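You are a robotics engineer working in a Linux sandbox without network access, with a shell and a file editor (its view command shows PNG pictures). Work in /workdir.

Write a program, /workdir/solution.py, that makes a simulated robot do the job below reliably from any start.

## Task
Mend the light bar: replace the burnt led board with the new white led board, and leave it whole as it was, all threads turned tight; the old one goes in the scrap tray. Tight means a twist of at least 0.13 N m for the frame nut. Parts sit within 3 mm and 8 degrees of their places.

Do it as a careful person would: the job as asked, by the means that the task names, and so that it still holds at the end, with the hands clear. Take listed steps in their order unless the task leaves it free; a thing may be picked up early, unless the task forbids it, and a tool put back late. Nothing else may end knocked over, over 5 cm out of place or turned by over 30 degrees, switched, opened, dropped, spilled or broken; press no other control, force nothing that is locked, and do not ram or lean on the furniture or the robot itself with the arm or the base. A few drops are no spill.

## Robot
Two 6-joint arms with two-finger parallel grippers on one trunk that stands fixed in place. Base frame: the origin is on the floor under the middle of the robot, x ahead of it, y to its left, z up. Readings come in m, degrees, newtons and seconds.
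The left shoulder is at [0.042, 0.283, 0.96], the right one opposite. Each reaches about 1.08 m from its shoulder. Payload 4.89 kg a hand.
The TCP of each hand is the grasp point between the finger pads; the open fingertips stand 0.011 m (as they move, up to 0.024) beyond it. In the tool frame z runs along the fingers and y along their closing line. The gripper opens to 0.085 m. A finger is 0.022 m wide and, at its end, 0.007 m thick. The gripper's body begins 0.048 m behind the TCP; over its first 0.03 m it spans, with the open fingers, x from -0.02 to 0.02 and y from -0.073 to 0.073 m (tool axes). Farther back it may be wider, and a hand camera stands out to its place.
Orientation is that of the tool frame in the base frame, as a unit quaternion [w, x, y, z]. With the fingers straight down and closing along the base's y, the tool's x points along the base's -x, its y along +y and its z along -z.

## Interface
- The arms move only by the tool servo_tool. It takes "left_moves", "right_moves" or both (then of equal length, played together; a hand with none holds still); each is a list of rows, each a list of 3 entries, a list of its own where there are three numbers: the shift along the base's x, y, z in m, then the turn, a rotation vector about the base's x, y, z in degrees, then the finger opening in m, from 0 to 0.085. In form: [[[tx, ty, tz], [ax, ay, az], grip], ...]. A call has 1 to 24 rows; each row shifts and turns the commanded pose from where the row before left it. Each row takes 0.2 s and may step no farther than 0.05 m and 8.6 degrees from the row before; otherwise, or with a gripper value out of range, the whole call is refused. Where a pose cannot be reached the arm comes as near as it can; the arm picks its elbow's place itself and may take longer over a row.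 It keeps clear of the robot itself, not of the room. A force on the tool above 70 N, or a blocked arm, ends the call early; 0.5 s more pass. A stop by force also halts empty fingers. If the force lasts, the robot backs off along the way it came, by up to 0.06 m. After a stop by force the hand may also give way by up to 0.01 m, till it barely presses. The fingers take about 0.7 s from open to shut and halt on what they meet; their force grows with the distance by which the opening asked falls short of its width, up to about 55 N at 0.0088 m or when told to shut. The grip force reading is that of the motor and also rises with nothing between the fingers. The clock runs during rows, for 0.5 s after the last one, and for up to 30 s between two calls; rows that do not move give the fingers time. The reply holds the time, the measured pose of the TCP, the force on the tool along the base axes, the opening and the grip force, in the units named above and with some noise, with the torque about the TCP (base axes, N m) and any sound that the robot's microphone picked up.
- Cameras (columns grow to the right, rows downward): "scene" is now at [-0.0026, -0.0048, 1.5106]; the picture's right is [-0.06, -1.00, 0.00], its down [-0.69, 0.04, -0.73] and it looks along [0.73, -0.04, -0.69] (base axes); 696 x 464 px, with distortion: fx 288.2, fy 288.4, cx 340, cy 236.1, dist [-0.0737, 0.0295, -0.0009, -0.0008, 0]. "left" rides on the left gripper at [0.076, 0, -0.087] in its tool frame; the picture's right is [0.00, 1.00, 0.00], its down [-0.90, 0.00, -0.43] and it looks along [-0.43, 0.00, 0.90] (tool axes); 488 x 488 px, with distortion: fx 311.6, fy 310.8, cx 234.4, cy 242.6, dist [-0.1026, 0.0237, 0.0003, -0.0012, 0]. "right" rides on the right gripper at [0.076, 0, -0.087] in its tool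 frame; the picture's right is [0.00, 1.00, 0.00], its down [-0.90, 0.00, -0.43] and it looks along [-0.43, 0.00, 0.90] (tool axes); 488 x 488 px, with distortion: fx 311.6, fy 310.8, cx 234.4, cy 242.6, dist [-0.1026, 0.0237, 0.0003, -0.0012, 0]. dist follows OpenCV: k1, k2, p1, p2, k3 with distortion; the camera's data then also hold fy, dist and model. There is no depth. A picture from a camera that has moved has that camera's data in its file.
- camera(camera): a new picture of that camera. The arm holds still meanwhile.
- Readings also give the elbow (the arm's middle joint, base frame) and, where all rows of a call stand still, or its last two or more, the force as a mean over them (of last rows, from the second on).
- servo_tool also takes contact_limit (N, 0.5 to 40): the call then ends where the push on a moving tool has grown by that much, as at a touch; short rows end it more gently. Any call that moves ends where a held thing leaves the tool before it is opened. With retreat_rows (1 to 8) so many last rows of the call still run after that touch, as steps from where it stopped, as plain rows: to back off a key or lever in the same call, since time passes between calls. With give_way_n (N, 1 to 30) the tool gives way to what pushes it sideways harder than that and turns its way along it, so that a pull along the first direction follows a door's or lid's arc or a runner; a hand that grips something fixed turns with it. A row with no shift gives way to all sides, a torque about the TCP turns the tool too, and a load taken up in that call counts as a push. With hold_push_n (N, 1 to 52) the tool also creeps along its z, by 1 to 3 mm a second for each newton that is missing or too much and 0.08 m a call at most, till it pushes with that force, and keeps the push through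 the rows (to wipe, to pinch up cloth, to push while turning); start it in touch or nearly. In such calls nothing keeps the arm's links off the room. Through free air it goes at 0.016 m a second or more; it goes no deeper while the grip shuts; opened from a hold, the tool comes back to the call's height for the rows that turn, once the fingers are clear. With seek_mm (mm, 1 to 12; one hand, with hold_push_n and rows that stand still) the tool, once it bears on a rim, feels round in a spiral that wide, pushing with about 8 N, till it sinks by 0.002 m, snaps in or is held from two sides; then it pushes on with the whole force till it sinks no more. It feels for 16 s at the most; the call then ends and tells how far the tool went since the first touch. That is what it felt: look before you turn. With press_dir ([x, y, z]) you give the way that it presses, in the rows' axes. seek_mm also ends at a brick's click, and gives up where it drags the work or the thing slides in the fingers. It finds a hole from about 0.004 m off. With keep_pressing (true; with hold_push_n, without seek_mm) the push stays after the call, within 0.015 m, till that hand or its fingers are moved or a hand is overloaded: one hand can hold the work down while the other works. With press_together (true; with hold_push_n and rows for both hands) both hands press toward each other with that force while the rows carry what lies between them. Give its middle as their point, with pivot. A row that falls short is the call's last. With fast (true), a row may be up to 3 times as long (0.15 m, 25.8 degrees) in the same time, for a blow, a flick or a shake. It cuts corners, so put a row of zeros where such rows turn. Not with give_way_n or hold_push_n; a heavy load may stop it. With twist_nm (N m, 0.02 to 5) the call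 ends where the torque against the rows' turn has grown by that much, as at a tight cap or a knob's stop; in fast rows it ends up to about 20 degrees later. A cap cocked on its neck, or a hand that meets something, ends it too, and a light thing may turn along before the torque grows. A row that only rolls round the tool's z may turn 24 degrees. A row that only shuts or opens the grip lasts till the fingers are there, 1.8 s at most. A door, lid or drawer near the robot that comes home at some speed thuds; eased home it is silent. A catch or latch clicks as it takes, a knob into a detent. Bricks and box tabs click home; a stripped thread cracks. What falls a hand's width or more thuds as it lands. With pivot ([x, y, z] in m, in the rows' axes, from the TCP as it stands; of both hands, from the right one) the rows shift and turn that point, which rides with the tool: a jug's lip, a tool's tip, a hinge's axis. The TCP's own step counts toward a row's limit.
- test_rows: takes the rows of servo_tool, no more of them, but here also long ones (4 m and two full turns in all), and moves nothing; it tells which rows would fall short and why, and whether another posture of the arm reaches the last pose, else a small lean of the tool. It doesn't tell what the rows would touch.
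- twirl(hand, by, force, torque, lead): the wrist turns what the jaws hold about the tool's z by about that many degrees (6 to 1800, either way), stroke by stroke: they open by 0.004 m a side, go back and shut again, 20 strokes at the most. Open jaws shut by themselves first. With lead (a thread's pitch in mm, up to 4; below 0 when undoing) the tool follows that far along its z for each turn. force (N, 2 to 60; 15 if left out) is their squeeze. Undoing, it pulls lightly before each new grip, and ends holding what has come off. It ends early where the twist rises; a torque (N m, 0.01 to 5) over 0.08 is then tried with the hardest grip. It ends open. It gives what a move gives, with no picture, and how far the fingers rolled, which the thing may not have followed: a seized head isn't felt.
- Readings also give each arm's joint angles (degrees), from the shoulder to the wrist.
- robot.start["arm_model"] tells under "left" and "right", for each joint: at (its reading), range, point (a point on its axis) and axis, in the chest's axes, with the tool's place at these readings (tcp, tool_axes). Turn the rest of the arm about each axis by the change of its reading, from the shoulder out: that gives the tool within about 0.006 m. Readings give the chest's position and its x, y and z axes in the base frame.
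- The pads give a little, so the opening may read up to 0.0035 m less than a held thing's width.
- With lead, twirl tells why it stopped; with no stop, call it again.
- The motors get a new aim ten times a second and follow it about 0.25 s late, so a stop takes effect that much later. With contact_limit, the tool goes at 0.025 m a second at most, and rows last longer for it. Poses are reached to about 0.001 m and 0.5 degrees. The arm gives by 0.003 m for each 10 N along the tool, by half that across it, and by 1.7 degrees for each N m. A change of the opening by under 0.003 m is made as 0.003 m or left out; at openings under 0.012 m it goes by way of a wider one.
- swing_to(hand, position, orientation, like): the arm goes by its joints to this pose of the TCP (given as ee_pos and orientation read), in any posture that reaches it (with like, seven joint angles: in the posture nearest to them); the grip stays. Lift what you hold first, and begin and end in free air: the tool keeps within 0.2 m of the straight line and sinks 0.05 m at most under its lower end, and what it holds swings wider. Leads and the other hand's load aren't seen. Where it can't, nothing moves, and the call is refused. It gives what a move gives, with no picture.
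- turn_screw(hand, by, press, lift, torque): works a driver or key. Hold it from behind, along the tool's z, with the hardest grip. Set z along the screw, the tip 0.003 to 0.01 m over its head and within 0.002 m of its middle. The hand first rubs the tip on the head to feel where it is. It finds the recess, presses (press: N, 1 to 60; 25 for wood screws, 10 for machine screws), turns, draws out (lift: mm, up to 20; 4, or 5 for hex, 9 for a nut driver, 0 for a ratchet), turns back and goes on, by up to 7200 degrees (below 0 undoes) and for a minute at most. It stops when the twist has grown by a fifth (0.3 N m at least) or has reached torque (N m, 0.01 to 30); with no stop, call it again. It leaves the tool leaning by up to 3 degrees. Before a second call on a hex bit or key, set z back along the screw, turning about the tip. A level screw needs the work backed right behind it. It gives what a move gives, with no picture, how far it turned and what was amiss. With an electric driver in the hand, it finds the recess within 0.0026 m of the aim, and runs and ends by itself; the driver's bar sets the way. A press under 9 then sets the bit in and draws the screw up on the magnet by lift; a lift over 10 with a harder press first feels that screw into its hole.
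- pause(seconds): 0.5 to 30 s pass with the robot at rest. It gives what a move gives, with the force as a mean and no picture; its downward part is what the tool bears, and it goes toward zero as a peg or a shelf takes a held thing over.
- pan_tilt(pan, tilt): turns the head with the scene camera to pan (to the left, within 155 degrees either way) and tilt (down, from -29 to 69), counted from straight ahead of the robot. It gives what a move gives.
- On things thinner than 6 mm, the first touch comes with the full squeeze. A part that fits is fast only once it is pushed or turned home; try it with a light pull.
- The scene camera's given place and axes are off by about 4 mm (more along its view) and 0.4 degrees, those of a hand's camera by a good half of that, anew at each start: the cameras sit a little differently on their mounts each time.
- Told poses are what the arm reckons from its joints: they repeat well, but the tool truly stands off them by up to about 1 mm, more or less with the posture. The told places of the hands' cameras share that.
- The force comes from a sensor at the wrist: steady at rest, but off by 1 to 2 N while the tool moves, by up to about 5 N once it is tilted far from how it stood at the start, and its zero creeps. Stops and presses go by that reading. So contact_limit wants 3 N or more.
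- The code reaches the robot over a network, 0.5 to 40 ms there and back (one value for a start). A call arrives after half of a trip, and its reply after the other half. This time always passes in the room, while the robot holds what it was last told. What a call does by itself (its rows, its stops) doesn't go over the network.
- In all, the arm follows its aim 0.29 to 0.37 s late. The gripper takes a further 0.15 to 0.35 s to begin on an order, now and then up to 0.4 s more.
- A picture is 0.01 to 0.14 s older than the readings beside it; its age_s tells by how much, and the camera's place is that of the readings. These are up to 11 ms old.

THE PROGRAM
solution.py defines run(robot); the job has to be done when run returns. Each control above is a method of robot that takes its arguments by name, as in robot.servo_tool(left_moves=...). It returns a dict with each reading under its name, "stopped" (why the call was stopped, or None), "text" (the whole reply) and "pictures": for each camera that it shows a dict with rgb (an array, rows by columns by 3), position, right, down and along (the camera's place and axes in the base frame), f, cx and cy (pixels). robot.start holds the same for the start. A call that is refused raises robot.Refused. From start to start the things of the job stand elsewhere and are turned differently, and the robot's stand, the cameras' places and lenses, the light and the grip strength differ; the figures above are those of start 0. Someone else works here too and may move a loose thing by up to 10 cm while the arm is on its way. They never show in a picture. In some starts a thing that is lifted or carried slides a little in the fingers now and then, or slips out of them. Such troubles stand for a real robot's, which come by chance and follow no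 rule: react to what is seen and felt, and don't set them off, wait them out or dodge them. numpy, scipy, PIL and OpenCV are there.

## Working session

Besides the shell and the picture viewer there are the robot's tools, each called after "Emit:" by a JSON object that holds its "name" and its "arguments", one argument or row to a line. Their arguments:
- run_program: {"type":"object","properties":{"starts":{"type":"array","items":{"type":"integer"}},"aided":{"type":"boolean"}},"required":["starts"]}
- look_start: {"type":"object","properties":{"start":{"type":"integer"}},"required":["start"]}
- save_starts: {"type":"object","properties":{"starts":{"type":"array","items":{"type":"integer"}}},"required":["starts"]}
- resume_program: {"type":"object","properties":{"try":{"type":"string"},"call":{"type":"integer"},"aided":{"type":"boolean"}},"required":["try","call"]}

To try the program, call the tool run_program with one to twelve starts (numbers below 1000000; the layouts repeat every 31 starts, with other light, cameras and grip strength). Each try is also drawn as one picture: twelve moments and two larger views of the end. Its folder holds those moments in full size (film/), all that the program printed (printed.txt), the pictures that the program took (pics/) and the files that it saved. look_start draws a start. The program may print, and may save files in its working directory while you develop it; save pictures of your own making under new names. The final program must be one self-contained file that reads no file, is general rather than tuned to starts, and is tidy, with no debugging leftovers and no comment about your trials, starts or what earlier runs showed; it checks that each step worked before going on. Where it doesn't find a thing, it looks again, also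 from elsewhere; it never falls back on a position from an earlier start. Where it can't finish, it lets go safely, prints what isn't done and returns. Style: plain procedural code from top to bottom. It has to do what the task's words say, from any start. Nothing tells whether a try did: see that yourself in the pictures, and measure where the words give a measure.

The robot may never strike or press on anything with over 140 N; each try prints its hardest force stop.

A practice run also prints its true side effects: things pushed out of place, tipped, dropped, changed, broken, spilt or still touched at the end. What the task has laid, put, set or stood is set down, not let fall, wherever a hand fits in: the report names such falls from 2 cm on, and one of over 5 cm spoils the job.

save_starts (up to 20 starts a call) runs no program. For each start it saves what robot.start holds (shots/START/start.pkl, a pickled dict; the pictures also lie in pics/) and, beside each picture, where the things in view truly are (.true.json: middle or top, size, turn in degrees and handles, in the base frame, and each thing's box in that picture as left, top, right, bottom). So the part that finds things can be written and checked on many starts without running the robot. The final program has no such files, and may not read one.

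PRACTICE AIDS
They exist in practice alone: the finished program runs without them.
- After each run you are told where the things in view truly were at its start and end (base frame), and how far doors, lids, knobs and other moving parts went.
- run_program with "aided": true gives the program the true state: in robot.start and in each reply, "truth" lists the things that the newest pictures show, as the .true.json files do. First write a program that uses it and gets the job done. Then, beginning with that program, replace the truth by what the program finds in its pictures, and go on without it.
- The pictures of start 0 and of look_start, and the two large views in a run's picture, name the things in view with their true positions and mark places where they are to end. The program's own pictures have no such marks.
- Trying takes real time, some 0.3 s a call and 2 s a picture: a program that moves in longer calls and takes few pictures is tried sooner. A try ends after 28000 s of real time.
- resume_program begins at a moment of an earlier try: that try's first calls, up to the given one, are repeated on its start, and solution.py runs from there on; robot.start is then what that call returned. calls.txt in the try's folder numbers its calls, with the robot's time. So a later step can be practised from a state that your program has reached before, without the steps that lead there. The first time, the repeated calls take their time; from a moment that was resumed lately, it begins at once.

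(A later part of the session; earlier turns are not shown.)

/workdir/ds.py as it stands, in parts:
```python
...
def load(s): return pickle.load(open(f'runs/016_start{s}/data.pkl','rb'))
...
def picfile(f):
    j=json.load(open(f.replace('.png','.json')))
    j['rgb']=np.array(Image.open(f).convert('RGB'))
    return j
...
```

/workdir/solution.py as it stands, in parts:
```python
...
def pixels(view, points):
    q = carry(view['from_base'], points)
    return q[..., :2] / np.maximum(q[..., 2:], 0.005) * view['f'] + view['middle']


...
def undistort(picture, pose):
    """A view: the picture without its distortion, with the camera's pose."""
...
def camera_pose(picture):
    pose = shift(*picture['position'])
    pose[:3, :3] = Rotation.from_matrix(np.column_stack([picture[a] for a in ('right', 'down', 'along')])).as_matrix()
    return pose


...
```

View /workdir/o.png

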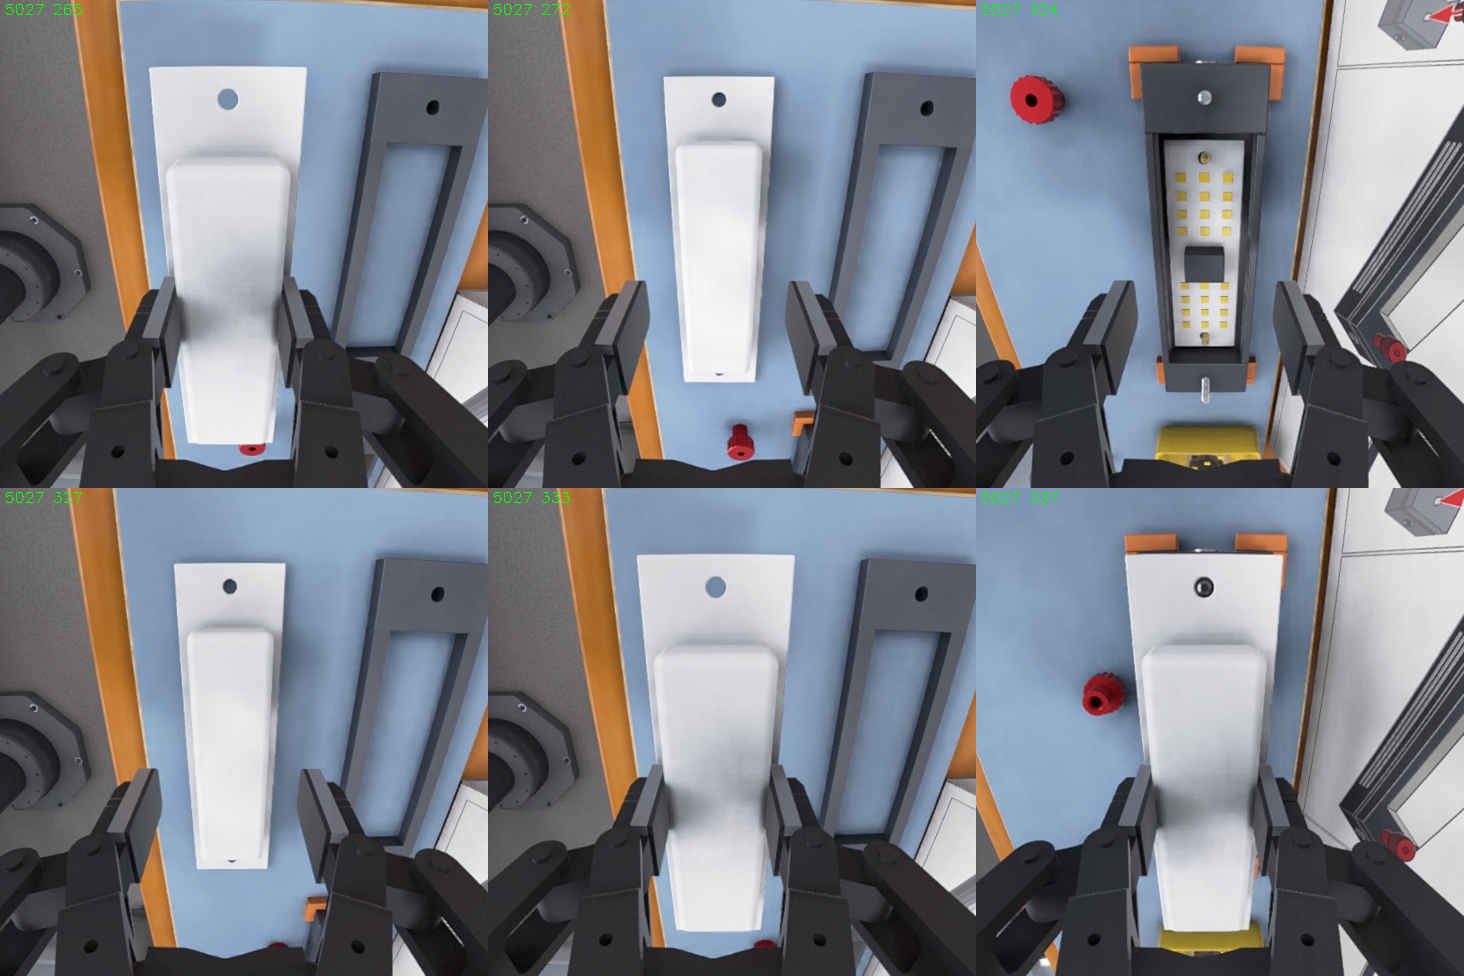

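```bash
cd /workdir && grep -n "^def " solution.py | sed -n 1,60p | tr '\n' ' '; echo; awk '/^def (travel|go|go_to|route|path|move)\(/,/^$/' solution.py; sed -n 937,976p solution.py; python3 - <<'E'
from rv import *
import rv
for n in (272,324,327,333,337):
    p=picfile(f'runs/046_start5027/pics/{n:03d}_left.png'); v=undistort(p,camera_pose(p)); im=v['rgb'].astype(float)
    m=(im[...,0]>1.9*im[...,1])&(im[...,0]>1.9*im[...,2])&(im[...,0]>50)&(im[...,1]<60)
    k,lab,st,cen=cv2.connectedComponentsWithStats(m.astype(np.uint8))
    gx,gy=np.meshgrid(np.arange(.68,.82,.001),np.arange(.15,.34,.001)); P=np.dstack([gx,gy,np.full_like(gx,.773)]); uv=pixels(v,P)
    for s,c in zip(st[1:],cen[1:]):
        if s[4]>40:
            d=np.linalg.norm(uv-c,axis=-1); i=np.unravel_index(d.argmin(),d.shape)
            if d[i]<3: print(n,'area',s[4],'at',P[i][:2].round(3).tolist())
E
```

```text
17:def shift(x=0.0, y=0.0, z=0.0): 23:def turn(x=0.0, y=0.0, z=0.0): 30:def inverse(pose): 34:def carry(pose, points): 38:def turn_between(a, b): 43:def heading(pose): 47:def tilt(pose): 51:def gap(a, b): 55:def tip_length(opening): 68:def box(x, y, z): 72:def disc(x, y, z, radius): 77:def rounded(length, width, z, radius): 82:def ring(material, outer, inner, z): 89:def dome(foot): 95:def placed(shape, pose): 99:def studs(foot): 134:def pads(opening): 145:def gripper(opening): 161:def pixels(view, points): 166:def outline(view, points): 172:def paint(view, shape, pose): 181:def materials(shape, pieces): 185:def hiding(view, shape, pose): 190:def shown_share(view, shape, pose): 198:def undistort(picture, pose): 224:def mat_gain(view): 235:def classify(view, gain): 247:def edge_points(view, shape, pose): 276:def find_edges(view, uv, normals, material, reach): 291:def nudged(pose, change): 296:def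 fit(view, shape, guess, spread, reaches=(12, 8, 5, 3, 2)): 325:def agreement(view, shape, pose): 336:def candidates(view, shape, height, region, headings, count=5): 381:def reading(hand, name): 385:def tool(hand): 391:def camera_pose(picture): 397:def begin(robot): 405:def posture(hand, pose): 417:def elbow(hand, pose): 423:def easiest(options): 432:def servo(hand, poses, openings=None, **options): 457:def line(start, end, step=0.04): 470:def move(hand, *stations, step=0.04, **options): 481:def set_opening(hand, opening): 486:def raised(pose, height): 490:def at_least(pose, z): 494:def rise(hand, height): 498:def travel(hand, target, opening=None): 516:def park(hand): 522:def look(hand): 535:def look_over(x, y, height=0.22, spin=0): 554:def calibrate(hand): 614:def level(pose, angle=None): 618:def seat(name): 622:def bar_in(view, region): 631:def find_bar(): 647:def measure_bar(view, shape, height_spread=0.7): 660:def centre_on_stud(view, name): 673:def lowest(name, pose): 677:def resting_nuts(view, guess): 
def move(hand, *stations, step=0.04, **options):
    """Takes the hand from station to station. The wrist unwinds first where the short turn would pass its stop."""
    poses = [ARMS[hand]['aim']]
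    for station in stations:
        roll = posture(hand, poses[-1])[1]
        if abs(posture(hand, station)[1] - roll) > 170:
            poses += line(poses[-1], poses[-1] @ turn(z=roll))
        poses += line(poses[-1], station, step)
    return servo(hand, poses[1:], **options)

def travel(hand, target, opening=None):
    """Takes the hand up, over and down to the target, with the other hand out of the way."""
    arm = ARMS[hand]
    for other in HANDS:
        if other != hand and target is not arm['rest']:
            park(other)
    arm['parked'] = False
    arm['opening'] = opening or arm['opening']
    clear = STATE.get('mat', WORK_HEIGHT) + 0.085
    stations = [at_least(arm['aim'], clear), at_least(target, clear), target]
    for _ in range(3):
        stopped = move(hand, *stations)
        if not stopped:
            return
        stations[0] = raised(arm['aim'], 0.02)
    raise RuntimeError(f'the {hand} arm was stopped: {stopped}')

def approach(hand, name, pose, grip):
    """Looks at the part from close above and brings the open fingers round it. Tells whether they are there."""
    travel(hand, backed(pose @ grip, 0.045), PARTS[name]['open'])
    look(hand)
    seen = locate(name, pose)
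    if gap(seen, pose) > 0.008 or np.linalg.norm(turn_between(seen, pose)) > 8 or gap(tool(hand), seen @ grip) > 0.06:
        return False
    ARMS[hand]['grip'] = grip
    move(hand, backed(seen @ grip, 0.03))
    if not move(hand, seen @ grip, step=0.004, contact_limit=5):
        return True
    nearly = gap(tool(hand), seen @ grip) < 0.003
    STATE['blocked'].append(seen @ grip)
    move(hand, backed(ARMS[hand]['aim'], 0.0015 if nearly else 0.03), step=0.01)
    ARMS[hand]['grip'] = inverse(seen) @ ARMS[hand]['aim']
    return nearly


def reach_for(name, goal, survey=None):
    """Brings an open hand round the part, and returns the hand.

    With survey, the same hand first measures the bar, which has that shape, from above the goal.
    """
    places, surveyed = STATE['places'], None
    STATE['blocked'].clear()
    if name not in places:
        search(name)
    for _ in range(8):
        if name in NUTS:
            stand_up(name)
        hand, grip, pose = choose_grasp(name, places[name], goal)
        if survey and surveyed != hand:
            travel(hand, raised(goal @ grip, 0.035), PARTS[name]['open'])
            if not measure_bar(look(hand), survey):
                raise RuntimeError(f'the bar is not ready for the {name}')
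            surveyed = hand
        if approach(hand, name, pose, grip):
            return hand
    raise RuntimeError(f'the fingers could not be brought round the {name}')

272 area 54 at [0.784, 0.306]
272 area 744 at [0.739, 0.27]
324 area 2063 at [0.735, 0.277]
327 area 58 at [0.785, 0.306]
333 area 120 at [0.76, 0.244]
337 area 1234 at [0.764, 0.226]
```

Emit:
{"name": "run_program", "arguments": {
  "starts": [5036,5037,5038,5039,5040,5041,5042],
  "aided": false
}}

```text
start 5036: the program ran to its end; ended at 1212 s after 502 calls; force stops 0; side effects: none; picture: runs/047_start5036/film.png
truly, at the start (base frame, m): white led board middle [0.682, -0.119, 0.769], turned 82.0 degrees; opal diffuser middle [0.82, 0.09, 0.791], turned -90.0 degrees; clamp frame middle [0.82, 0.09, 0.788], turned -90.0 degrees; frame nut middle [0.82, 0.176, 0.803], turned -90.0 degrees; frame nut middle [0.82, 0.004, 0.803], turned -90.0 degrees; lightbar scrap top [0.822, -0.165, 0.764], turned -90.0 degrees; light bar board middle [0.775, 0.09, 0.759], turned -90.0 degrees; light bar housing middle [0.82, 0.09, 0.779], turned -90.0 degrees; scrap tray middle [0.822, -0.165, 0.773], turned -90.0 degrees
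truly, at the end (base frame, m): opal diffuser middle [0.819, 0.089, 0.791], turned -90.0 degrees; clamp frame middle [0.819, 0.089, 0.788], turned -90.0 degrees; frame nut middle [0.819, 0.175, 0.803], turned 111.0 degrees; frame nut middle [0.819, 0.003, 0.803], turned 116.0 degrees; burnt led board middle [0.822, -0.165, 0.771], turned -90.0 degrees; lightbar scrap top [0.822, -0.165, 0.764], turned -90.0 degrees
truly, parts that move: near dimmer dial turns from -120 (shut) to 120 (open) degrees: 0 at the start, 0 to 0 on the way, 0 at the end; near light head turns from -20 (shut) to 30 (open) degrees: 0 at the start, 0 to 0 on the way, 0 at the end; near light switch turns from -12 (shut) to 12 (open) degrees: 12 at the start, 12 to 12 on the way, 12 at the end; touch panel turns from 21 (shut) to 50 (open) degrees: 20.7 at the start, 20.7 to 20.7 on the way, 20.7 at the end
The left nut is tight: 0.24 N m.
The right nut is tight: 0.24 N m.
The light bar is mended.

start 5037: the program ran to its end; ended at 1205 s after 499 calls; force stops 0; side effects: none; picture: runs/047_start5037/film.png
truly, at the start (base frame, m): white led board middle [0.767, -0.297, 0.771], turned -118.0 degrees; opal diffuser middle [0.87, 0.04, 0.791], turned -90.0 degrees; clamp frame middle [0.87, 0.04, 0.788], turned -90.0 degrees; frame nut middle [0.87, 0.126, 0.803], turned -90.0 degrees; frame nut middle [0.87, -0.046, 0.803], turned -90.0 degrees; lightbar scrap top [0.872, -0.215, 0.764], turned -90.0 degrees; scrap tray middle [0.872, -0.215, 0.773], turned -90.0 degrees
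truly, at the end (base frame, m): opal diffuser middle [0.87, 0.04, 0.791], turned -90.0 degrees; clamp frame middle [0.87, 0.041, 0.788], turned -90.0 degrees; frame nut middle [0.87, 0.126, 0.803], turned 110.0 degrees; frame nut middle [0.87, -0.046, 0.803], turned 117.0 degrees; burnt led board middle [0.872, -0.215, 0.771], turned -90.0 degrees; lightbar scrap top [0.872, -0.215, 0.764], turned -90.0 degrees
truly, parts that move: near dimmer dial turns from -120 (shut) to 120 (open) degrees: 0 at the start, 0 to 0 on the way, 0 at the end; near light head turns from -20 (shut) to 30 (open) degrees: 0 at the start, 0 to 0 on the way, 0 at the end; near light switch turns from -12 (shut) to 12 (open) degrees: 12 at the start, 12 to 12 on the way, 12 at the end; touch panel turns from 21 (shut) to 50 (open) degrees: 20.7 at the start, 20.7 to 20.7 on the way, 20.7 at the end; right clamp knob turns from 0 (shut) to 120 (open) degrees: 0 at the start, 0 to 0 on the way, 0 at the end
The left nut is tight: 0.26 N m.
The right nut is tight: 0.24 N m.
The light bar is mended.

start 5038: the program ran to its end; ended at 1185 s after 502 calls; force stops 0; side effects: none; picture: runs/047_start5038/film.png
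truly, at the start (base frame, m): white led board middle [0.714, -0.114, 0.773], turned 105.0 degrees; opal diffuser middle [0.82, 0.09, 0.791], turned -90.0 degrees; clamp frame middle [0.82, 0.09, 0.788], turned -90.0 degrees; frame nut middle [0.82, 0.176, 0.803], turned -90.0 degrees; frame nut middle [0.82, 0.004, 0.803], turned -90.0 degrees; lightbar scrap top [0.822, -0.165, 0.764], turned -90.0 degrees; light bar board middle [0.775, 0.09, 0.759], turned -90.0 degrees; light bar housing middle [0.82, 0.09, 0.779], turned -90.0 degrees; scrap tray middle [0.822, -0.165, 0.773], turned -90.0 degrees
truly, at the end (base frame, m): opal diffuser middle [0.82, 0.09, 0.791], turned -91.0 degrees; clamp frame middle [0.82, 0.09, 0.788], turned -91.0 degrees; frame nut middle [0.821, 0.176, 0.803], turned 109.0 degrees; frame nut middle [0.819, 0.004, 0.803], turned 115.0 degrees; burnt led board middle [0.822, -0.165, 0.771], turned -90.0 degrees; lightbar scrap top [0.822, -0.165, 0.764], turned -90.0 degrees
truly, parts that move: near dimmer dial turns from -120 (shut) to 120 (open) degrees: 0 at the start, 0 to 0 on the way, 0 at the end; near light head turns from -20 (shut) to 30 (open) degrees: 0 at the start, 0 to 0 on the way, 0 at the end; near light switch turns from -12 (shut) to 12 (open) degrees: 12 at the start, 12 to 12 on the way, 12 at the end; touch panel turns from 21 (shut) to 50 (open) degrees: 20.7 at the start, 20.7 to 20.7 on the way, 20.7 at the end
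The left nut is tight: 0.25 N m.
The right nut is tight: 0.27 N m.
The light bar is mended.

start 5039: the program ran to its end; ended at 1306 s after 536 calls; force stops 0; side effects: none; picture: runs/047_start5039/film.png
truly, at the start (base frame, m): white led board middle [0.726, -0.017, 0.774], turned 104.0 degrees; opal diffuser middle [0.82, 0.19, 0.791], turned -90.0 degrees; clamp frame middle [0.82, 0.19, 0.788], turned -90.0 degrees; frame nut middle [0.82, 0.276, 0.803], turned -90.0 degrees; frame nut middle [0.82, 0.104, 0.803], turned -90.0 degrees; lightbar scrap top [0.822, -0.065, 0.764], turned -90.0 degrees; light bar board middle [0.775, 0.19, 0.759], turned -90.0 degrees; light bar housing middle [0.82, 0.19, 0.779], turned -90.0 degrees; sticky notes middle [0.97, 0.46, 0.755], turned -97.0 degrees; scrap tray middle [0.822, -0.065, 0.773], turned -90.0 degrees; light bar leaflet middle [0.976, 0.19, 0.883], turned -90.0 degrees; mug middle [0.98, 0.6, 0.797], turned -30.0 degrees
truly, at the end (base frame, m): opal diffuser middle [0.819, 0.19, 0.791], turned -90.0 degrees; clamp frame middle [0.819, 0.189, 0.788], turned -90.0 degrees; frame nut middle [0.819, 0.276, 0.803], turned 116.0 degrees; frame nut middle [0.819, 0.104, 0.803], turned 131.0 degrees; burnt led board middle [0.821, -0.065, 0.771], turned -90.0 degrees; lightbar scrap top [0.822, -0.065, 0.764], turned -90.0 degrees
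truly, parts that move: near light head turns from -20 (shut) to 30 (open) degrees: 0 at the start, 0 to 0 on the way, 0 at the end; near light switch turns from -12 (shut) to 12 (open) degrees: 12 at the start, 12 to 12 on the way, 12 at the end; near dimmer dial turns from -120 (shut) to 120 (open) degrees: 0 at the start, 0 to 0 on the way, 0 at the end
The left nut is tight: 0.25 N m.
The right nut is tight: 0.25 N m.
The light bar is mended.

start 5040: the program ran to its end; ended at 1212 s after 509 calls; force stops 0; side effects: none; picture: runs/047_start5040/film.png
truly, at the start (base frame, m): white led board middle [0.687, -0.011, 0.767], turned 83.0 degrees; opal diffuser middle [0.82, 0.14, 0.791], turned -90.0 degrees; clamp frame middle [0.82, 0.14, 0.788], turned -90.0 degrees; frame nut middle [0.82, 0.226, 0.803], turned -90.0 degrees; frame nut middle [0.82, 0.054, 0.803], turned -90.0 degrees; lightbar scrap top [0.822, -0.115, 0.764], turned -90.0 degrees; scrap tray middle [0.822, -0.115, 0.773], turned -90.0 degrees; light bar board middle [0.775, 0.14, 0.759], turned -90.0 degrees; light bar housing middle [0.82, 0.14, 0.779], turned -90.0 degrees
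truly, at the end (base frame, m): opal diffuser middle [0.819, 0.138, 0.791], turned -90.0 degrees; clamp frame middle [0.819, 0.139, 0.788], turned -90.0 degrees; frame nut middle [0.82, 0.225, 0.803], turned 113.0 degrees; frame nut middle [0.819, 0.053, 0.803], turned 99.0 degrees; burnt led board middle [0.821, -0.116, 0.771], turned -90.0 degrees; lightbar scrap top [0.822, -0.115, 0.764], turned -90.0 degrees
truly, parts that move: near dimmer dial turns from -120 (shut) to 120 (open) degrees: 0 at the start, 0 to 0 on the way, 0 at the end; near light head turns from -20 (shut) to 30 (open) degrees: 0 at the start, 0 to 0 on the way, 0 at the end; near light switch turns from -12 (shut) to 12 (open) degrees: 12 at the start, 12 to 12 on the way, 12 at the end
The left nut is tight: 0.24 N m.
The right nut is tight: 0.24 N m.
The light bar is mended.

start 5041: the program ran to its end; ended at 1308 s after 520 calls; force stops 0; side effects: none; picture: runs/047_start5041/film.png
truly, at the start (base frame, m): white led board middle [0.723, -0.31, 0.769], turned -104.0 degrees; opal diffuser middle [0.82, 0.04, 0.791], turned -90.0 degrees; clamp frame middle [0.82, 0.04, 0.788], turned -90.0 degrees; frame nut middle [0.82, 0.126, 0.803], turned -90.0 degrees; frame nut middle [0.82, -0.046, 0.803], turned -90.0 degrees; lightbar scrap top [0.822, -0.215, 0.764], turned -90.0 degrees; light bar board middle [0.775, 0.04, 0.759], turned -90.0 degrees; light bar housing middle [0.82, 0.04, 0.779], turned -90.0 degrees; light bar leaflet middle [0.976, 0.04, 0.883], turned -90.0 degrees; sticky notes middle [0.97, 0.31, 0.755], turned -97.0 degrees; scrap tray middle [0.822, -0.215, 0.773], turned -90.0 degrees
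truly, at the end (base frame, m): opal diffuser middle [0.819, 0.04, 0.791], turned -91.0 degrees; clamp frame middle [0.819, 0.041, 0.788], turned -90.0 degrees; frame nut middle [0.82, 0.126, 0.803], turned 123.0 degrees; frame nut middle [0.819, -0.046, 0.803], turned 132.0 degrees; burnt led board middle [0.821, -0.215, 0.771], turned -90.0 degrees; lightbar scrap top [0.822, -0.215, 0.764], turned -90.0 degrees
truly, parts that move: near dimmer dial turns from -120 (shut) to 120 (open) degrees: 0 at the start, 0 to 0 on the way, 0 at the end; near light head turns from -20 (shut) to 30 (open) degrees: 0 at the start, 0 to 0 on the way, 0 at the end; near light switch turns from -12 (shut) to 12 (open) degrees: 12 at the start, 12 to 12 on the way, 12 at the end; touch panel turns from 21 (shut) to 50 (open) degrees: 20.7 at the start, 20.7 to 20.7 on the way, 20.7 at the end; right clamp knob turns from 0 (shut) to 120 (open) degrees: 0 at the start, 0 to 0 on the way, 0 at the end
The diffuser is not in the fingers.
The left nut is tight: 0.27 N m.
The right nut is tight: 0.26 N m.
The light bar is mended.

start 5042: the program ran to its end; ended at 1223 s after 514 calls; force stops 1, the hardest at 70 N; side effects: none; picture: runs/047_start5042/film.png
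truly, at the start (base frame, m): white led board middle [0.679, -0.186, 0.767], turned 94.0 degrees; opal diffuser middle [0.82, 0.04, 0.791], turned -90.0 degrees; clamp frame middle [0.82, 0.04, 0.788], turned -90.0 degrees; frame nut middle [0.82, 0.126, 0.803], turned -90.0 degrees; frame nut middle [0.82, -0.046, 0.803], turned -90.0 degrees; lightbar scrap top [0.802, -0.233, 0.764], turned -91.0 degrees; scrap tray middle [0.802, -0.233, 0.773], turned -91.0 degrees; light bar board middle [0.775, 0.04, 0.759], turned -90.0 degrees; light bar housing middle [0.82, 0.04, 0.779], turned -90.0 degrees; light bar leaflet middle [0.976, 0.04, 0.883], turned -90.0 degrees
truly, at the end (base frame, m): opal diffuser middle [0.82, 0.04, 0.791], turned -90.0 degrees; clamp frame middle [0.82, 0.04, 0.788], turned -91.0 degrees; frame nut middle [0.821, 0.126, 0.803], turned 124.0 degrees; frame nut middle [0.82, -0.046, 0.803], turned 135.0 degrees; burnt led board middle [0.802, -0.234, 0.771], turned -91.0 degrees; lightbar scrap top [0.803, -0.233, 0.764], turned -91.0 degrees
truly, parts that move: near dimmer dial turns from -120 (shut) to 120 (open) degrees: 0 at the start, 0 to 0 on the way, 0 at the end; near light head turns from -20 (shut) to 30 (open) degrees: 0 at the start, 0 to 0 on the way, 0 at the end; near light switch turns from -12 (shut) to 12 (open) degrees: 12 at the start, 12 to 12 on the way, 12 at the end; touch panel turns from 21 (shut) to 50 (open) degrees: 20.7 at the start, 20.7 to 20.7 on the way, 20.7 at the end
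The left nut is tight: 0.26 N m.
The right nut is tight: 0.27 N m.
The light bar is mended.
```

```bash
cd /workdir && md5sum solution.py final_b.py && python3 chk2.py 047 '{"5036":[0.82,0.09,0.822,-0.165],"5037":[0.87,0.04,0.872,-0.215],"5038":[0.82,0.09,0.822,-0.165],"5039":[0.82,0.19,0.822,-0.065],"5040":[0.82,0.14,0.822,-0.115],"5041":[0.82,0.04,0.822,-0.215],"5042":[0.82,0.04,0.802,-0.233]}'; ls runs/047_start5042; ls runs/047_start5042/pics | grep png | tr '\n' ' '; echo; grep -v "^[0-9]* [0-9.]* s [a-z_]*$" runs/047_start5042/calls.txt | head; cat runs/047_start5042/printed.txt
```

```text
8f9078e3582540d43e193ececd6ad5b9  solution.py
8f9078e3582540d43e193ececd6ad5b9  final_b.py
5036 runs/047_start5036/pics/324_left.png 1.1
5037 runs/047_start5037/pics/327_left.png 6.7
5038 runs/047_start5038/pics/321_right.png 3.0
5039 runs/047_start5039/pics/325_left.png 1.0
5040 runs/047_start5040/pics/324_left.png 4.3
5041 runs/047_start5041/pics/349_left.png 3.6
5042 runs/047_start5042/pics/345_left.png 2.1
calls.txt
film
film.png
pics
printed.txt
solution.py
000_left.png 000_right.png 000_scene.png 004_scene.png 008_left.png 013_right.png 018_left.png 021_left.png 026_right.png 031_left.png 035_left.png 122_left.png 126_left.png 133_left.png 138_right.png 141_right.png 218_right.png 221_right.png 228_right.png 233_left.png 236_left.png 242_left.png 245_left.png 253_left.png 256_left.png 259_left.png 265_left.png 269_left.png 276_left.png 280_right.png 283_right.png 290_right.png 293_right.png 300_right.png 303_right.png 307_right.png 318_right.png 321_right.png 324_right.png 331_right.png 334_right.png 341_right.png 345_left.png 349_left.png 355_left.png 358_left.png 365_left.png 368_left.png 372_left.png 378_left.png 381_left.png 388_left.png 391_left.png 398_left.png 401_left.png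 476_left.png 479_left.png 485_left.png 488_left.png 563_left.png 567_right.png 
The left nut is tight: 0.26 N m.
The right nut is tight: 0.27 N m.
The light bar is mended.
```

View /workdir/o.png

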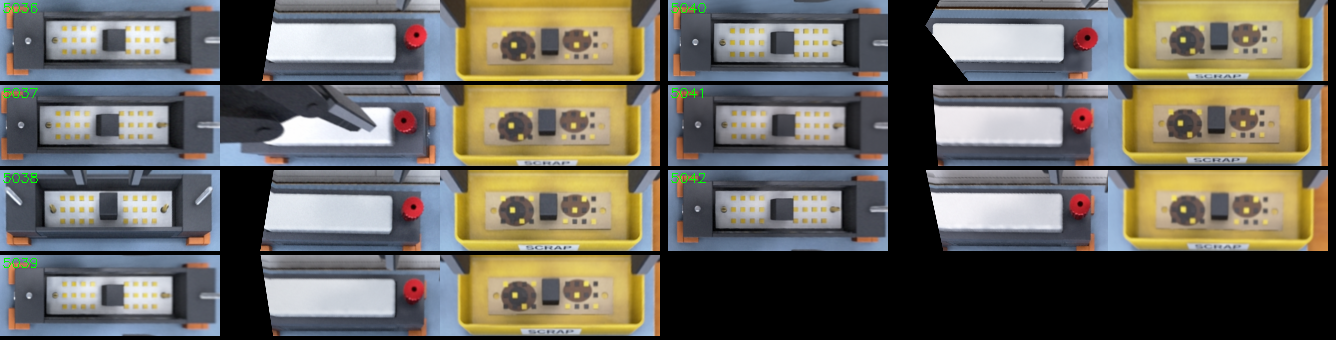

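View /workdir/runs/047_start5042/film.png

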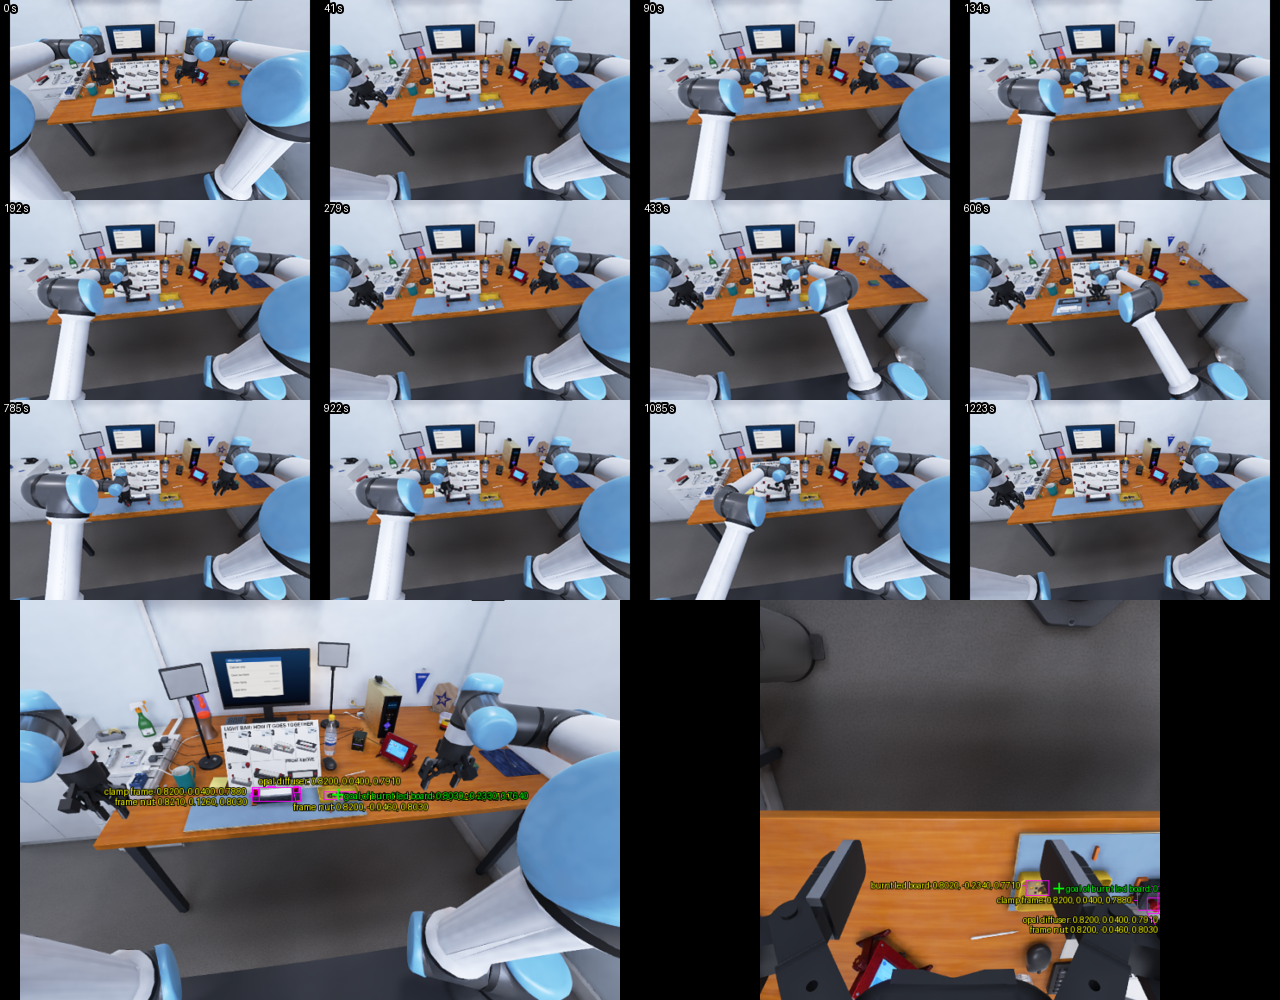

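```bash
cd /workdir && python3 - <<'E'
import cv2,numpy as np,json
ns=(300,303,307,318,321,324,331,334)
c=[]
for n in ns:
    im=cv2.imread(f'runs/047_start5042/pics/{n:03d}_right.png'); im=(255*(im/255)**.8).astype(np.uint8); im=cv2.resize(im,(400,400),interpolation=cv2.INTER_AREA)
    cv2.putText(im,f'{n}',(4,14),0,.5,(0,255,0),1); c.append(im)
    j=json.load(open(f'runs/047_start5042/pics/{n:03d}_right.json')); print(n,{k:np.round(j[k],3).tolist() for k in ('position','right','along')})
cv2.imwrite('o.png',np.vstack([np.hstack(c[i:i+4]) for i in range(0,8,4)]))
E
sed -n 296,328p runs/047_start5042/calls.txt | tr '\n' ';'; echo; sed -n 432,456p solution.py; sed -n 877,906p solution.py; sed -n 978,1032p solution.py
```

```text
300 {'position': [0.728, -0.233, 0.926], 'right': [0.018, 1.0, 0.001], 'along': [0.42, -0.007, -0.907]}
303 {'position': [0.746, 0.038, 0.916], 'right': [-0.006, 1.0, 0.001], 'along': [0.428, 0.004, -0.904]}
307 {'position': [0.603, -0.192, 0.922], 'right': [-0.077, 0.997, -0.002], 'along': [0.43, 0.031, -0.902]}
318 {'position': [0.604, -0.193, 0.92], 'right': [-0.08, 0.997, -0.0], 'along': [0.43, 0.034, -0.902]}
321 {'position': [0.746, 0.039, 0.917], 'right': [-0.005, 1.0, -0.003], 'along': [0.429, -0.001, -0.904]}
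324 {'position': [0.606, -0.193, 0.921], 'right': [-0.083, 0.996, -0.0], 'along': [0.426, 0.036, -0.904]}
331 {'position': [0.606, -0.193, 0.924], 'right': [-0.083, 0.997, -0.0], 'along': [0.426, 0.035, -0.904]}
334 {'position': [0.743, 0.039, 0.923], 'right': [-0.002, 1.0, 0.001], 'along': [0.438, 0.002, -0.899]}
296 695.2 s camera;297 700.2 s servo_tool;298 704.3 s servo_tool;299 705.3 s pause;300 705.3 s camera;301 708.5 s servo_tool;302 709.5 s pause;303 709.5 s camera;304 710.7 s servo_tool;305 712.9 s servo_tool;306 714.2 s servo_tool;307 717.4 s servo_tool;308 718.4 s pause;309 718.5 s camera;310 729.6 s servo_tool;311 730.6 s pause;312 730.6 s camera;313 731.6 s servo_tool;314 732.6 s servo_tool;315 735.6 s servo_tool;316 736.8 s servo_tool;317 738.6 s servo_tool;318 739.6 s pause;319 739.7 s camera;320 741.8 s servo_tool;321 742.8 s pause;322 742.9 s camera;323 746.0 s servo_tool;324 747.0 s pause;325 747.0 s camera;326 748.2 s servo_tool;327 750.4 s servo_tool;328 751.9 s servo_tool;
def servo(hand, poses, openings=None, **options):
    """Takes the hand through the poses, a row each. Returns why it was stopped, or None."""
    arm = ARMS[hand]
    openings = openings or [arm['opening']] * len(poses)
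    for first in range(0, len(poses), 24):
        rows = []
        for pose, opening in zip(poses[first:first + 24], openings[first:first + 24]):
            step = np.round(pose[:3, 3] - arm['aim'][:3, 3], 4)
            spin = np.round(turn_between(arm['aim'], pose), 1)
            arm['aim'][:3] = np.column_stack([turn(*spin)[:3, :3] @ arm['aim'][:3, :3], arm['aim'][:3, 3] + step])
            arm['opening'] = float(opening)
            rows.append([step.tolist(), spin.tolist(), arm['opening']])
        STATE['reply'] = STATE['robot'].servo_tool(**{f'{hand}_moves': rows}, **options)
        stopped = STATE['reply']['stopped']
        free, off = np.linalg.norm(reading(hand, 'wrist_force')) < 2.5, gap(tool(hand), arm['aim'])
        if free and (off > 0.005 or np.linalg.norm(turn_between(tool(hand), arm['aim'])) > 4):
            stopped = stopped or 'it fell short'
        if stopped:
            arm['aim'] = tool(hand)
            return stopped
        if free and off > 0.002:
            arm['aim'][:3, 3] = tool(hand)[:3, 3]
    return None


def cramped(name, pose):
    """Whether the open fingertips, with the tool at this pose, would meet the mat, a nut or what they met before."""
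    half, tip = 500 * PARTS[name]['open'], 1000 * tip_length(PARTS[name]['width'])
    tips = carry(pose, box((-7, 7), (-half - 6, -half, half, half + 6), [tip]))
    heads = [(STATE['places'][nut] @ HEAD)[:3, 3] for nut in NUTS]
    return (tips[:, 2].min() < STATE['mat'] or any(np.linalg.norm(tips - head, axis=1).min() < 0.022 for head in heads)
            or any(gap(pose, blocked) < 0.012 for blocked in STATE['blocked']))


def choose_grasp(name, pose, goal):
    """The hand and grasp that serve at the part's pose and at its goal, and that pose, turned to suit."""
    options = []
    for hand in HANDS:
        if name in NUTS:
            ends = [facing(hand, place, more) for place in (pose, goal) for more in (-45, 45)]
            choices = [(grasp(name, lean), facing(hand, pose), ends) for lean in (0, 4, 7, 10, 13, 16)]
        else:
            choices = []
            for lean, turned in product(range(-40, 41, 5), (pose, pose @ turn(z=180))):
                grips = [shift(*offset) @ grasp(name, lean) for offset in PARTS[name]['leeway']]
                choices.append((min(grips, key=lambda grip: cramped(name, turned @ grip)), turned, [turned, goal]))
        for grip, turned, places in choices:
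            poses = [raised(place @ grip, height) for place in places for height in (0, 0.045)]
            slant = max(180 - tilt(each) for each in poses)
            cost = slant + np.linalg.norm(turn_between(poses[0], poses[-1])) / 20 + 3 * ARMS[hand]['parked']
            options.append((cost, (hand, poses, (grip, turned))))
    hand, (grip, turned) = easiest([option for _, option in sorted(options, key=lambda option: option[0])])
    return hand, grip, turned


def check_grip(hand):
    """Sees how the part sits in the fingers.

    Returns how far its corners have slid, or None if it isn't seen there or is a nut that has tipped.
    """
    arm = ARMS[hand]
    name, believed, view = arm['held'], in_hand(hand), look(hand)
    closing = np.abs(arm['grip'][:3, 1])
    spread = tuple(np.concatenate([3.5 - 3.2 * closing, 0.3 + 5 * closing]))
    seen, share = match(view, name, believed, spread)
    tipped = [believed @ HEAD @ turn(*slant * closing) @ inverse(HEAD) for slant in (-24, -12, 12, 24) if name in NUTS]
    if not (share and holding(hand)) or any(match(view, name, pose, spread)[1] > share + 0.1 for pose in tipped):
        return None
    arm['grip'] = inverse(seen) @ tool(hand)
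    STATE['view'] = hiding(STATE['view'], PARTS[name]['shape'], seen)
    corners = PARTS[name]['shape'][0][1]
    return np.linalg.norm(carry(seen, corners) - carry(believed, corners), axis=1).max()


def lift(hand, name):
    """Shuts the fingers on the part and raises it to carrying height. Tells whether it is held there."""
    arm = ARMS[hand]
    arm['held'] = name
    set_opening(hand, PARTS[name]['shut'])
    for _ in range(3):
        if not holding(hand):
            break
        height = over(name, in_hand(hand))[2, 3] - in_hand(hand)[2, 3]
        if move(hand, raised(arm['aim'], max(height, 0.003)), step=0.004, contact_limit=8):
            break
        slid = check_grip(hand)
        if slid is None:
            break
        if slid < 0.003:
            return True
    if holding(hand):
        lower(hand, STATE['places'][name])
    release(hand)
    return False


def release(hand):
    """Opens the fingers, draws the hand up and sees where the part is."""
    arm = ARMS[hand]
    name, pose = arm['held'], in_hand(hand)
    if not holding(hand):
        print(f'The {name} is not in the fingers.')
        pose = raised(pose, STATE['mat'] - lowest(name, pose))
    STATE['places'][name] = pose
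    set_opening(hand, PARTS[name]['open'])
    arm['held'] = None
    rise(hand, 0.045)
    look(hand)
    return locate(name, pose)
```

View /workdir/o.png

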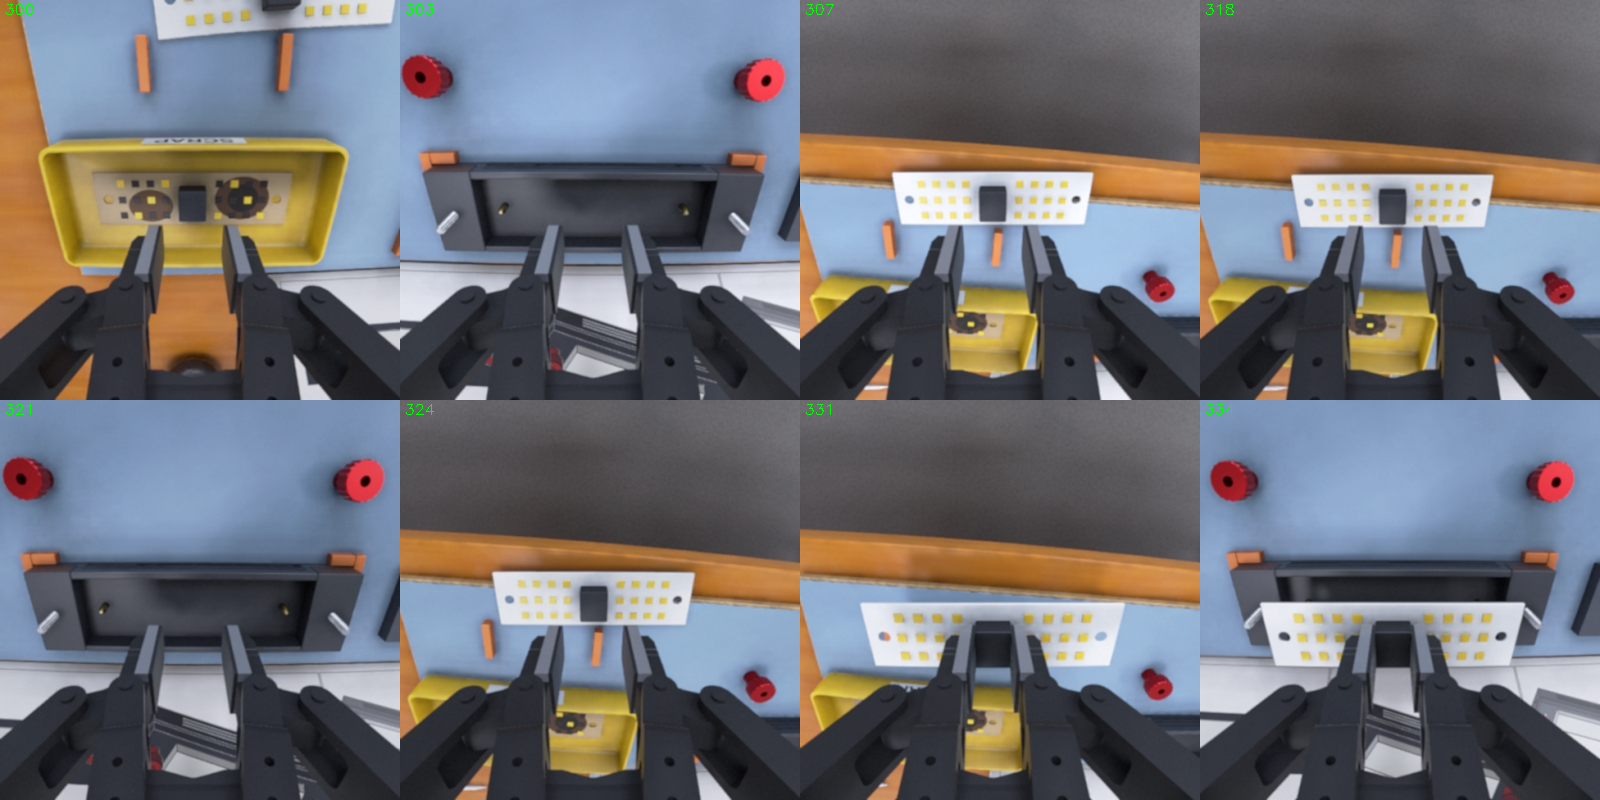

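```bash
cd /workdir && python3 - <<'E'
import glob,os
fs=sorted([os.path.basename(f) for f in glob.glob('runs/047_start5042/pics/*.png') if not os.path.basename(f).startswith('000')])
L=[l.split() for l in open('runs/047_start5042/calls.txt')]
cams=[l for l in L if l[3]=='camera']
print(len(fs),len(cams))
m={f:c[0] for f,c in zip(fs,cams)}
for f in fs:
    if 298<int(f[:3])<345: print(f,m[f])
a=int(m['307_right.png']); b=int(m['331_right.png'])
print([' '.join(l) for l in L[a-5:b]])
E
grep -n "'white board'\|'new board'\|BOARD_PART\|def set_opening" -A3 solution.py | sed -n 1,50p; sed -n 907,930p solution.py; sed -n 1054,1068p solution.py
```

```text
58 58
300_right.png 257
303_right.png 260
307_right.png 263
318_right.png 274
321_right.png 277
324_right.png 280
331_right.png 286
334_right.png 289
341_right.png 296
['259 638.1 s pause', '260 638.2 s camera', '261 641.5 s servo_tool', '262 642.5 s pause', '263 642.5 s camera', '264 643.8 s servo_tool', '265 646.0 s servo_tool', '266 647.3 s servo_tool', '267 647.9 s servo_tool', '268 648.7 s servo_tool', '269 649.5 s servo_tool', '270 650.6 s servo_tool', '271 652.0 s servo_tool', '272 653.9 s servo_tool', '273 654.9 s pause', '274 654.9 s camera', '275 658.3 s servo_tool', '276 659.3 s pause', '277 659.3 s camera', '278 662.5 s servo_tool', '279 663.5 s pause', '280 663.5 s camera', '281 664.8 s servo_tool', '282 667.1 s servo_tool', '283 668.3 s servo_tool', '284 671.5 s servo_tool', '285 672.6 s pause', '286 672.6 s camera']
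481:def set_opening(hand, opening):
482-    servo(hand, [ARMS[hand]['aim'].copy()], [opening])
483-    return reading(hand, 'opening')
484-
--
584:BOARD_PART = dict(width=0.018, open=0.03, shut=0.0125, hold=(0, 0, 0.0045), across=-90, carry=0.049,
585-                  leeway=[(0, 0, 0), (0, 0, 0.003)], room=(146, 70), seat=BOARD_SEAT, under=EMPTY_BAR)
586-PARTS = {
587-    'left nut': dict(NUT_PART, seat=NUT_SEATS[0]),
--
595:    'burnt board': dict(BOARD_PART, shape=OLD_BOARD),
596:    'white board': dict(BOARD_PART, shape=NEW_BOARD, whole=BAR_WITH_NEW),
597:    'wedged board': dict(BOARD_PART, shape=NEW_BOARD, width=0.04, open=0.054, shut=0.034, carry=0.062),
598-    'tray': dict(shape=TRAY),
599-}
600-NUTS = ('left nut', 'right nut')
--
1370:STEPS = [(make_ready, 'white board'), (unscrew, 'left nut'), (unscrew, 'right nut'), (lay_aside, 'frame'),
1371:         (lay_aside, 'diffuser'), (scrap, 'burnt board'), (put_on, 'white board'), (put_on, 'diffuser'),
1372-         (put_on, 'frame'), (screw_on, 'left nut'), (screw_on, 'right nut'), (recheck, 'burnt board')]
1373-
1374-
def holding(hand):
    name = ARMS[hand]['held']
    return name is not None and -0.002 < reading(hand, 'opening') - PARTS[name]['width'] < 0.006


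def in_hand(hand):
    """The pose of the part that the hand holds."""
    return tool(hand) @ inverse(ARMS[hand]['grip'])


def over(name, pose):
    """The pose at carrying height above this one."""
    return raised(pose, STATE['mat'] + PARTS[name]['carry'] - lowest(name, pose))


def felt(hand, name):
    """The upright part of the force or torque on the resting hand, as a mean of some readings."""
    values = []
    for _ in range(3):
        STATE['reply'] = STATE['robot'].pause(seconds=0.5)
        values.append(reading(hand, name)[2])
    return np.mean(values)


def lower(hand, pose, slow=0.012):
    """Lowers the held part, the last stretch slowly, until it bears. Returns how far it then is above the pose."""
    target = pose @ ARMS[hand]['grip']
    move(hand, raised(target, ARMS[hand]['aim'][2, 3] - target[2, 3]))
    near = raised(target, min(slow, ARMS[hand]['aim'][2, 3] - target[2, 3]))
    stopped = move(hand, near, step=0.005, contact_limit=3.5)
    for _ in range(1 if stopped else 2):
        if holding(hand):
            move(hand, raised(target, -0.003), step=0.002, contact_limit=3.5)
        height = tool(hand)[2, 3] - target[2, 3]
        if height < 0.003:
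            break
    return height
```

```bash
cd /workdir && cat > solution.py <<'E'
def run(robot):
    def show(tag, r):
        print(tag, r['stopped'], *(r.get(k) for k in ('right_ee_pos', 'right_wrist_force', 'right_wrist_torque', 'right_opening', 'right_finger_force')))
    row = lambda dz, grip: [[0, 0, dz], [0, 0, 0], grip]
    show('at 265', robot.start)
    print(robot.start['text'][:200])
    r = robot.servo_tool(right_moves=[row(0, 0.0125)]); show('shut', r); print(r['text'][:300])
    r = robot.servo_tool(right_moves=[row(0.004, 0.0125)] * 11, contact_limit=8); show('lift', r); print(r['text'][:300])
    show('pause', robot.pause(seconds=0.5))
E
```

```text
(no output)
```

Emit:
{"name": "resume_program", "arguments": {
  "try": "047_start5042",
  "call": 265
}}

```text
start 5042: the program ran to its end; ended at 649 s after 3 calls; force stops 1, the hardest at 70 N; side effects: lightbar new is still touched; picture: runs/048_start5042/film.png
truly, at the start (base frame, m): white led board middle [0.679, -0.186, 0.767], turned 94.0 degrees; opal diffuser middle [0.82, 0.04, 0.791], turned -90.0 degrees; clamp frame middle [0.82, 0.04, 0.788], turned -90.0 degrees; frame nut middle [0.82, 0.126, 0.803], turned -90.0 degrees; frame nut middle [0.82, -0.046, 0.803], turned -90.0 degrees; lightbar scrap top [0.802, -0.233, 0.764], turned -91.0 degrees; scrap tray middle [0.802, -0.233, 0.773], turned -91.0 degrees; light bar board middle [0.775, 0.04, 0.759], turned -90.0 degrees; light bar housing middle [0.82, 0.04, 0.779], turned -90.0 degrees; light bar leaflet middle [0.976, 0.04, 0.883], turned -90.0 degrees
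truly, at the end (base frame, m): white led board middle [0.678, -0.186, 0.767], turned 94.0 degrees; opal diffuser middle [0.725, 0.279, 0.771], turned -90.0 degrees; clamp frame middle [0.821, 0.28, 0.765], turned -90.0 degrees; frame nut middle [0.742, 0.126, 0.77], turned -41.0 degrees; frame nut middle [0.742, -0.047, 0.77], turned -43.0 degrees; burnt led board middle [0.802, -0.234, 0.771], turned -91.0 degrees; lightbar scrap top [0.803, -0.233, 0.764], turned -91.0 degrees; scrap tray middle [0.803, -0.233, 0.773], turned -91.0 degrees; light bar board middle [0.776, 0.04, 0.759], turned -90.0 degrees; light bar housing middle [0.82, 0.04, 0.779], turned -90.0 degrees; light bar leaflet middle [0.976, 0.04, 0.883], turned -90.0 degrees; computer mouse middle [1.05, -0.235, 0.769], turned -84.0 degrees
truly, parts that move: near light switch turns from -12 (shut) to 12 (open) degrees: 12 at the start, 12 to 12 on the way, 12 at the end; near dimmer dial turns from -120 (shut) to 120 (open) degrees: 0 at the start, 0 to 0 on the way, 0 at the end; touch panel turns from 21 (shut) to 50 (open) degrees: 20.7 at the start, 20.7 to 20.7 on the way, 20.7 at the end; right clamp knob turns from 0 (shut) to 120 (open) degrees: 0 at the start, 0 to 0 on the way, 0 at the end
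at 265 None [0.6784, -0.186, 0.7882] [0.7, 0.3, 0.4] [-0.05, 0.09, 0.01] 0.0299 0.0
time_s: 646.0
left_ee_pos: [0.4995, 0.4503, 1.0499]
left_orientation: [-0.001, 0.001, 1.0, 0.001]
left_wrist_force: [0.1, 1.1, 0.6]
left_wrist_torque: [-0.15, 0.02, 0.01]
left_opening: 0.0559
left_fin
shut None [0.6783, -0.1859, 0.7882] [0.4, 0.1, 0.5] [-0.02, 0.04, 0.01] 0.0179 24.1
time_s: 647.3
left_ee_pos: [0.4995, 0.4503, 1.0499]
left_orientation: [-0.001, 0.001, 1.0, 0.001]
left_wrist_force: [0.3, 0.6, 0.7]
left_mean force: [0.1, 0.86, 0.76]
left_wrist_torque: [-0.1, 0.05, 0.01]
left_opening: 0.0559
left_finger_force: 0.0
left_joint angles: [-21.6, -8.4, 0.0, 111.4, 103.0,
lift stopped in row 1 (right hand): the force on the tool passed its limit at 70 N (the readings are from after the stop); the commanded pose is now the measured one [0.6767, -0.1859, 0.7881] [0.8, -0.6, 0.4] [0.08, 0.03, -0.02] 0.0179 24.5
time_s: 647.9
left_ee_pos: [0.4995, 0.4503, 1.0499]
left_orientation: [-0.001, 0.001, 1.0, 0.001]
left_wrist_force: [0.2, 0.7, 1.0]
left_wrist_torque: [-0.1, 0.02, 0.02]
left_opening: 0.0559
left_finger_force: 0.0
left_joint angles: [-21.6, -8.4, 0.0, 111.4, 103.0, 90.2, -21.6]
left_elbow: [0.005, 0
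pause None [0.6765, -0.1856, 0.7881] [0.0, -0.8, 3.2] [-0.04, 0.14, -0.01] 0.0179 24.4
```

```bash
cd /workdir && cp solution.py probe5042.py && cp final_b.py solution.py && md5sum solution.py
```

```text
8f9078e3582540d43e193ececd6ad5b9  solution.py
```

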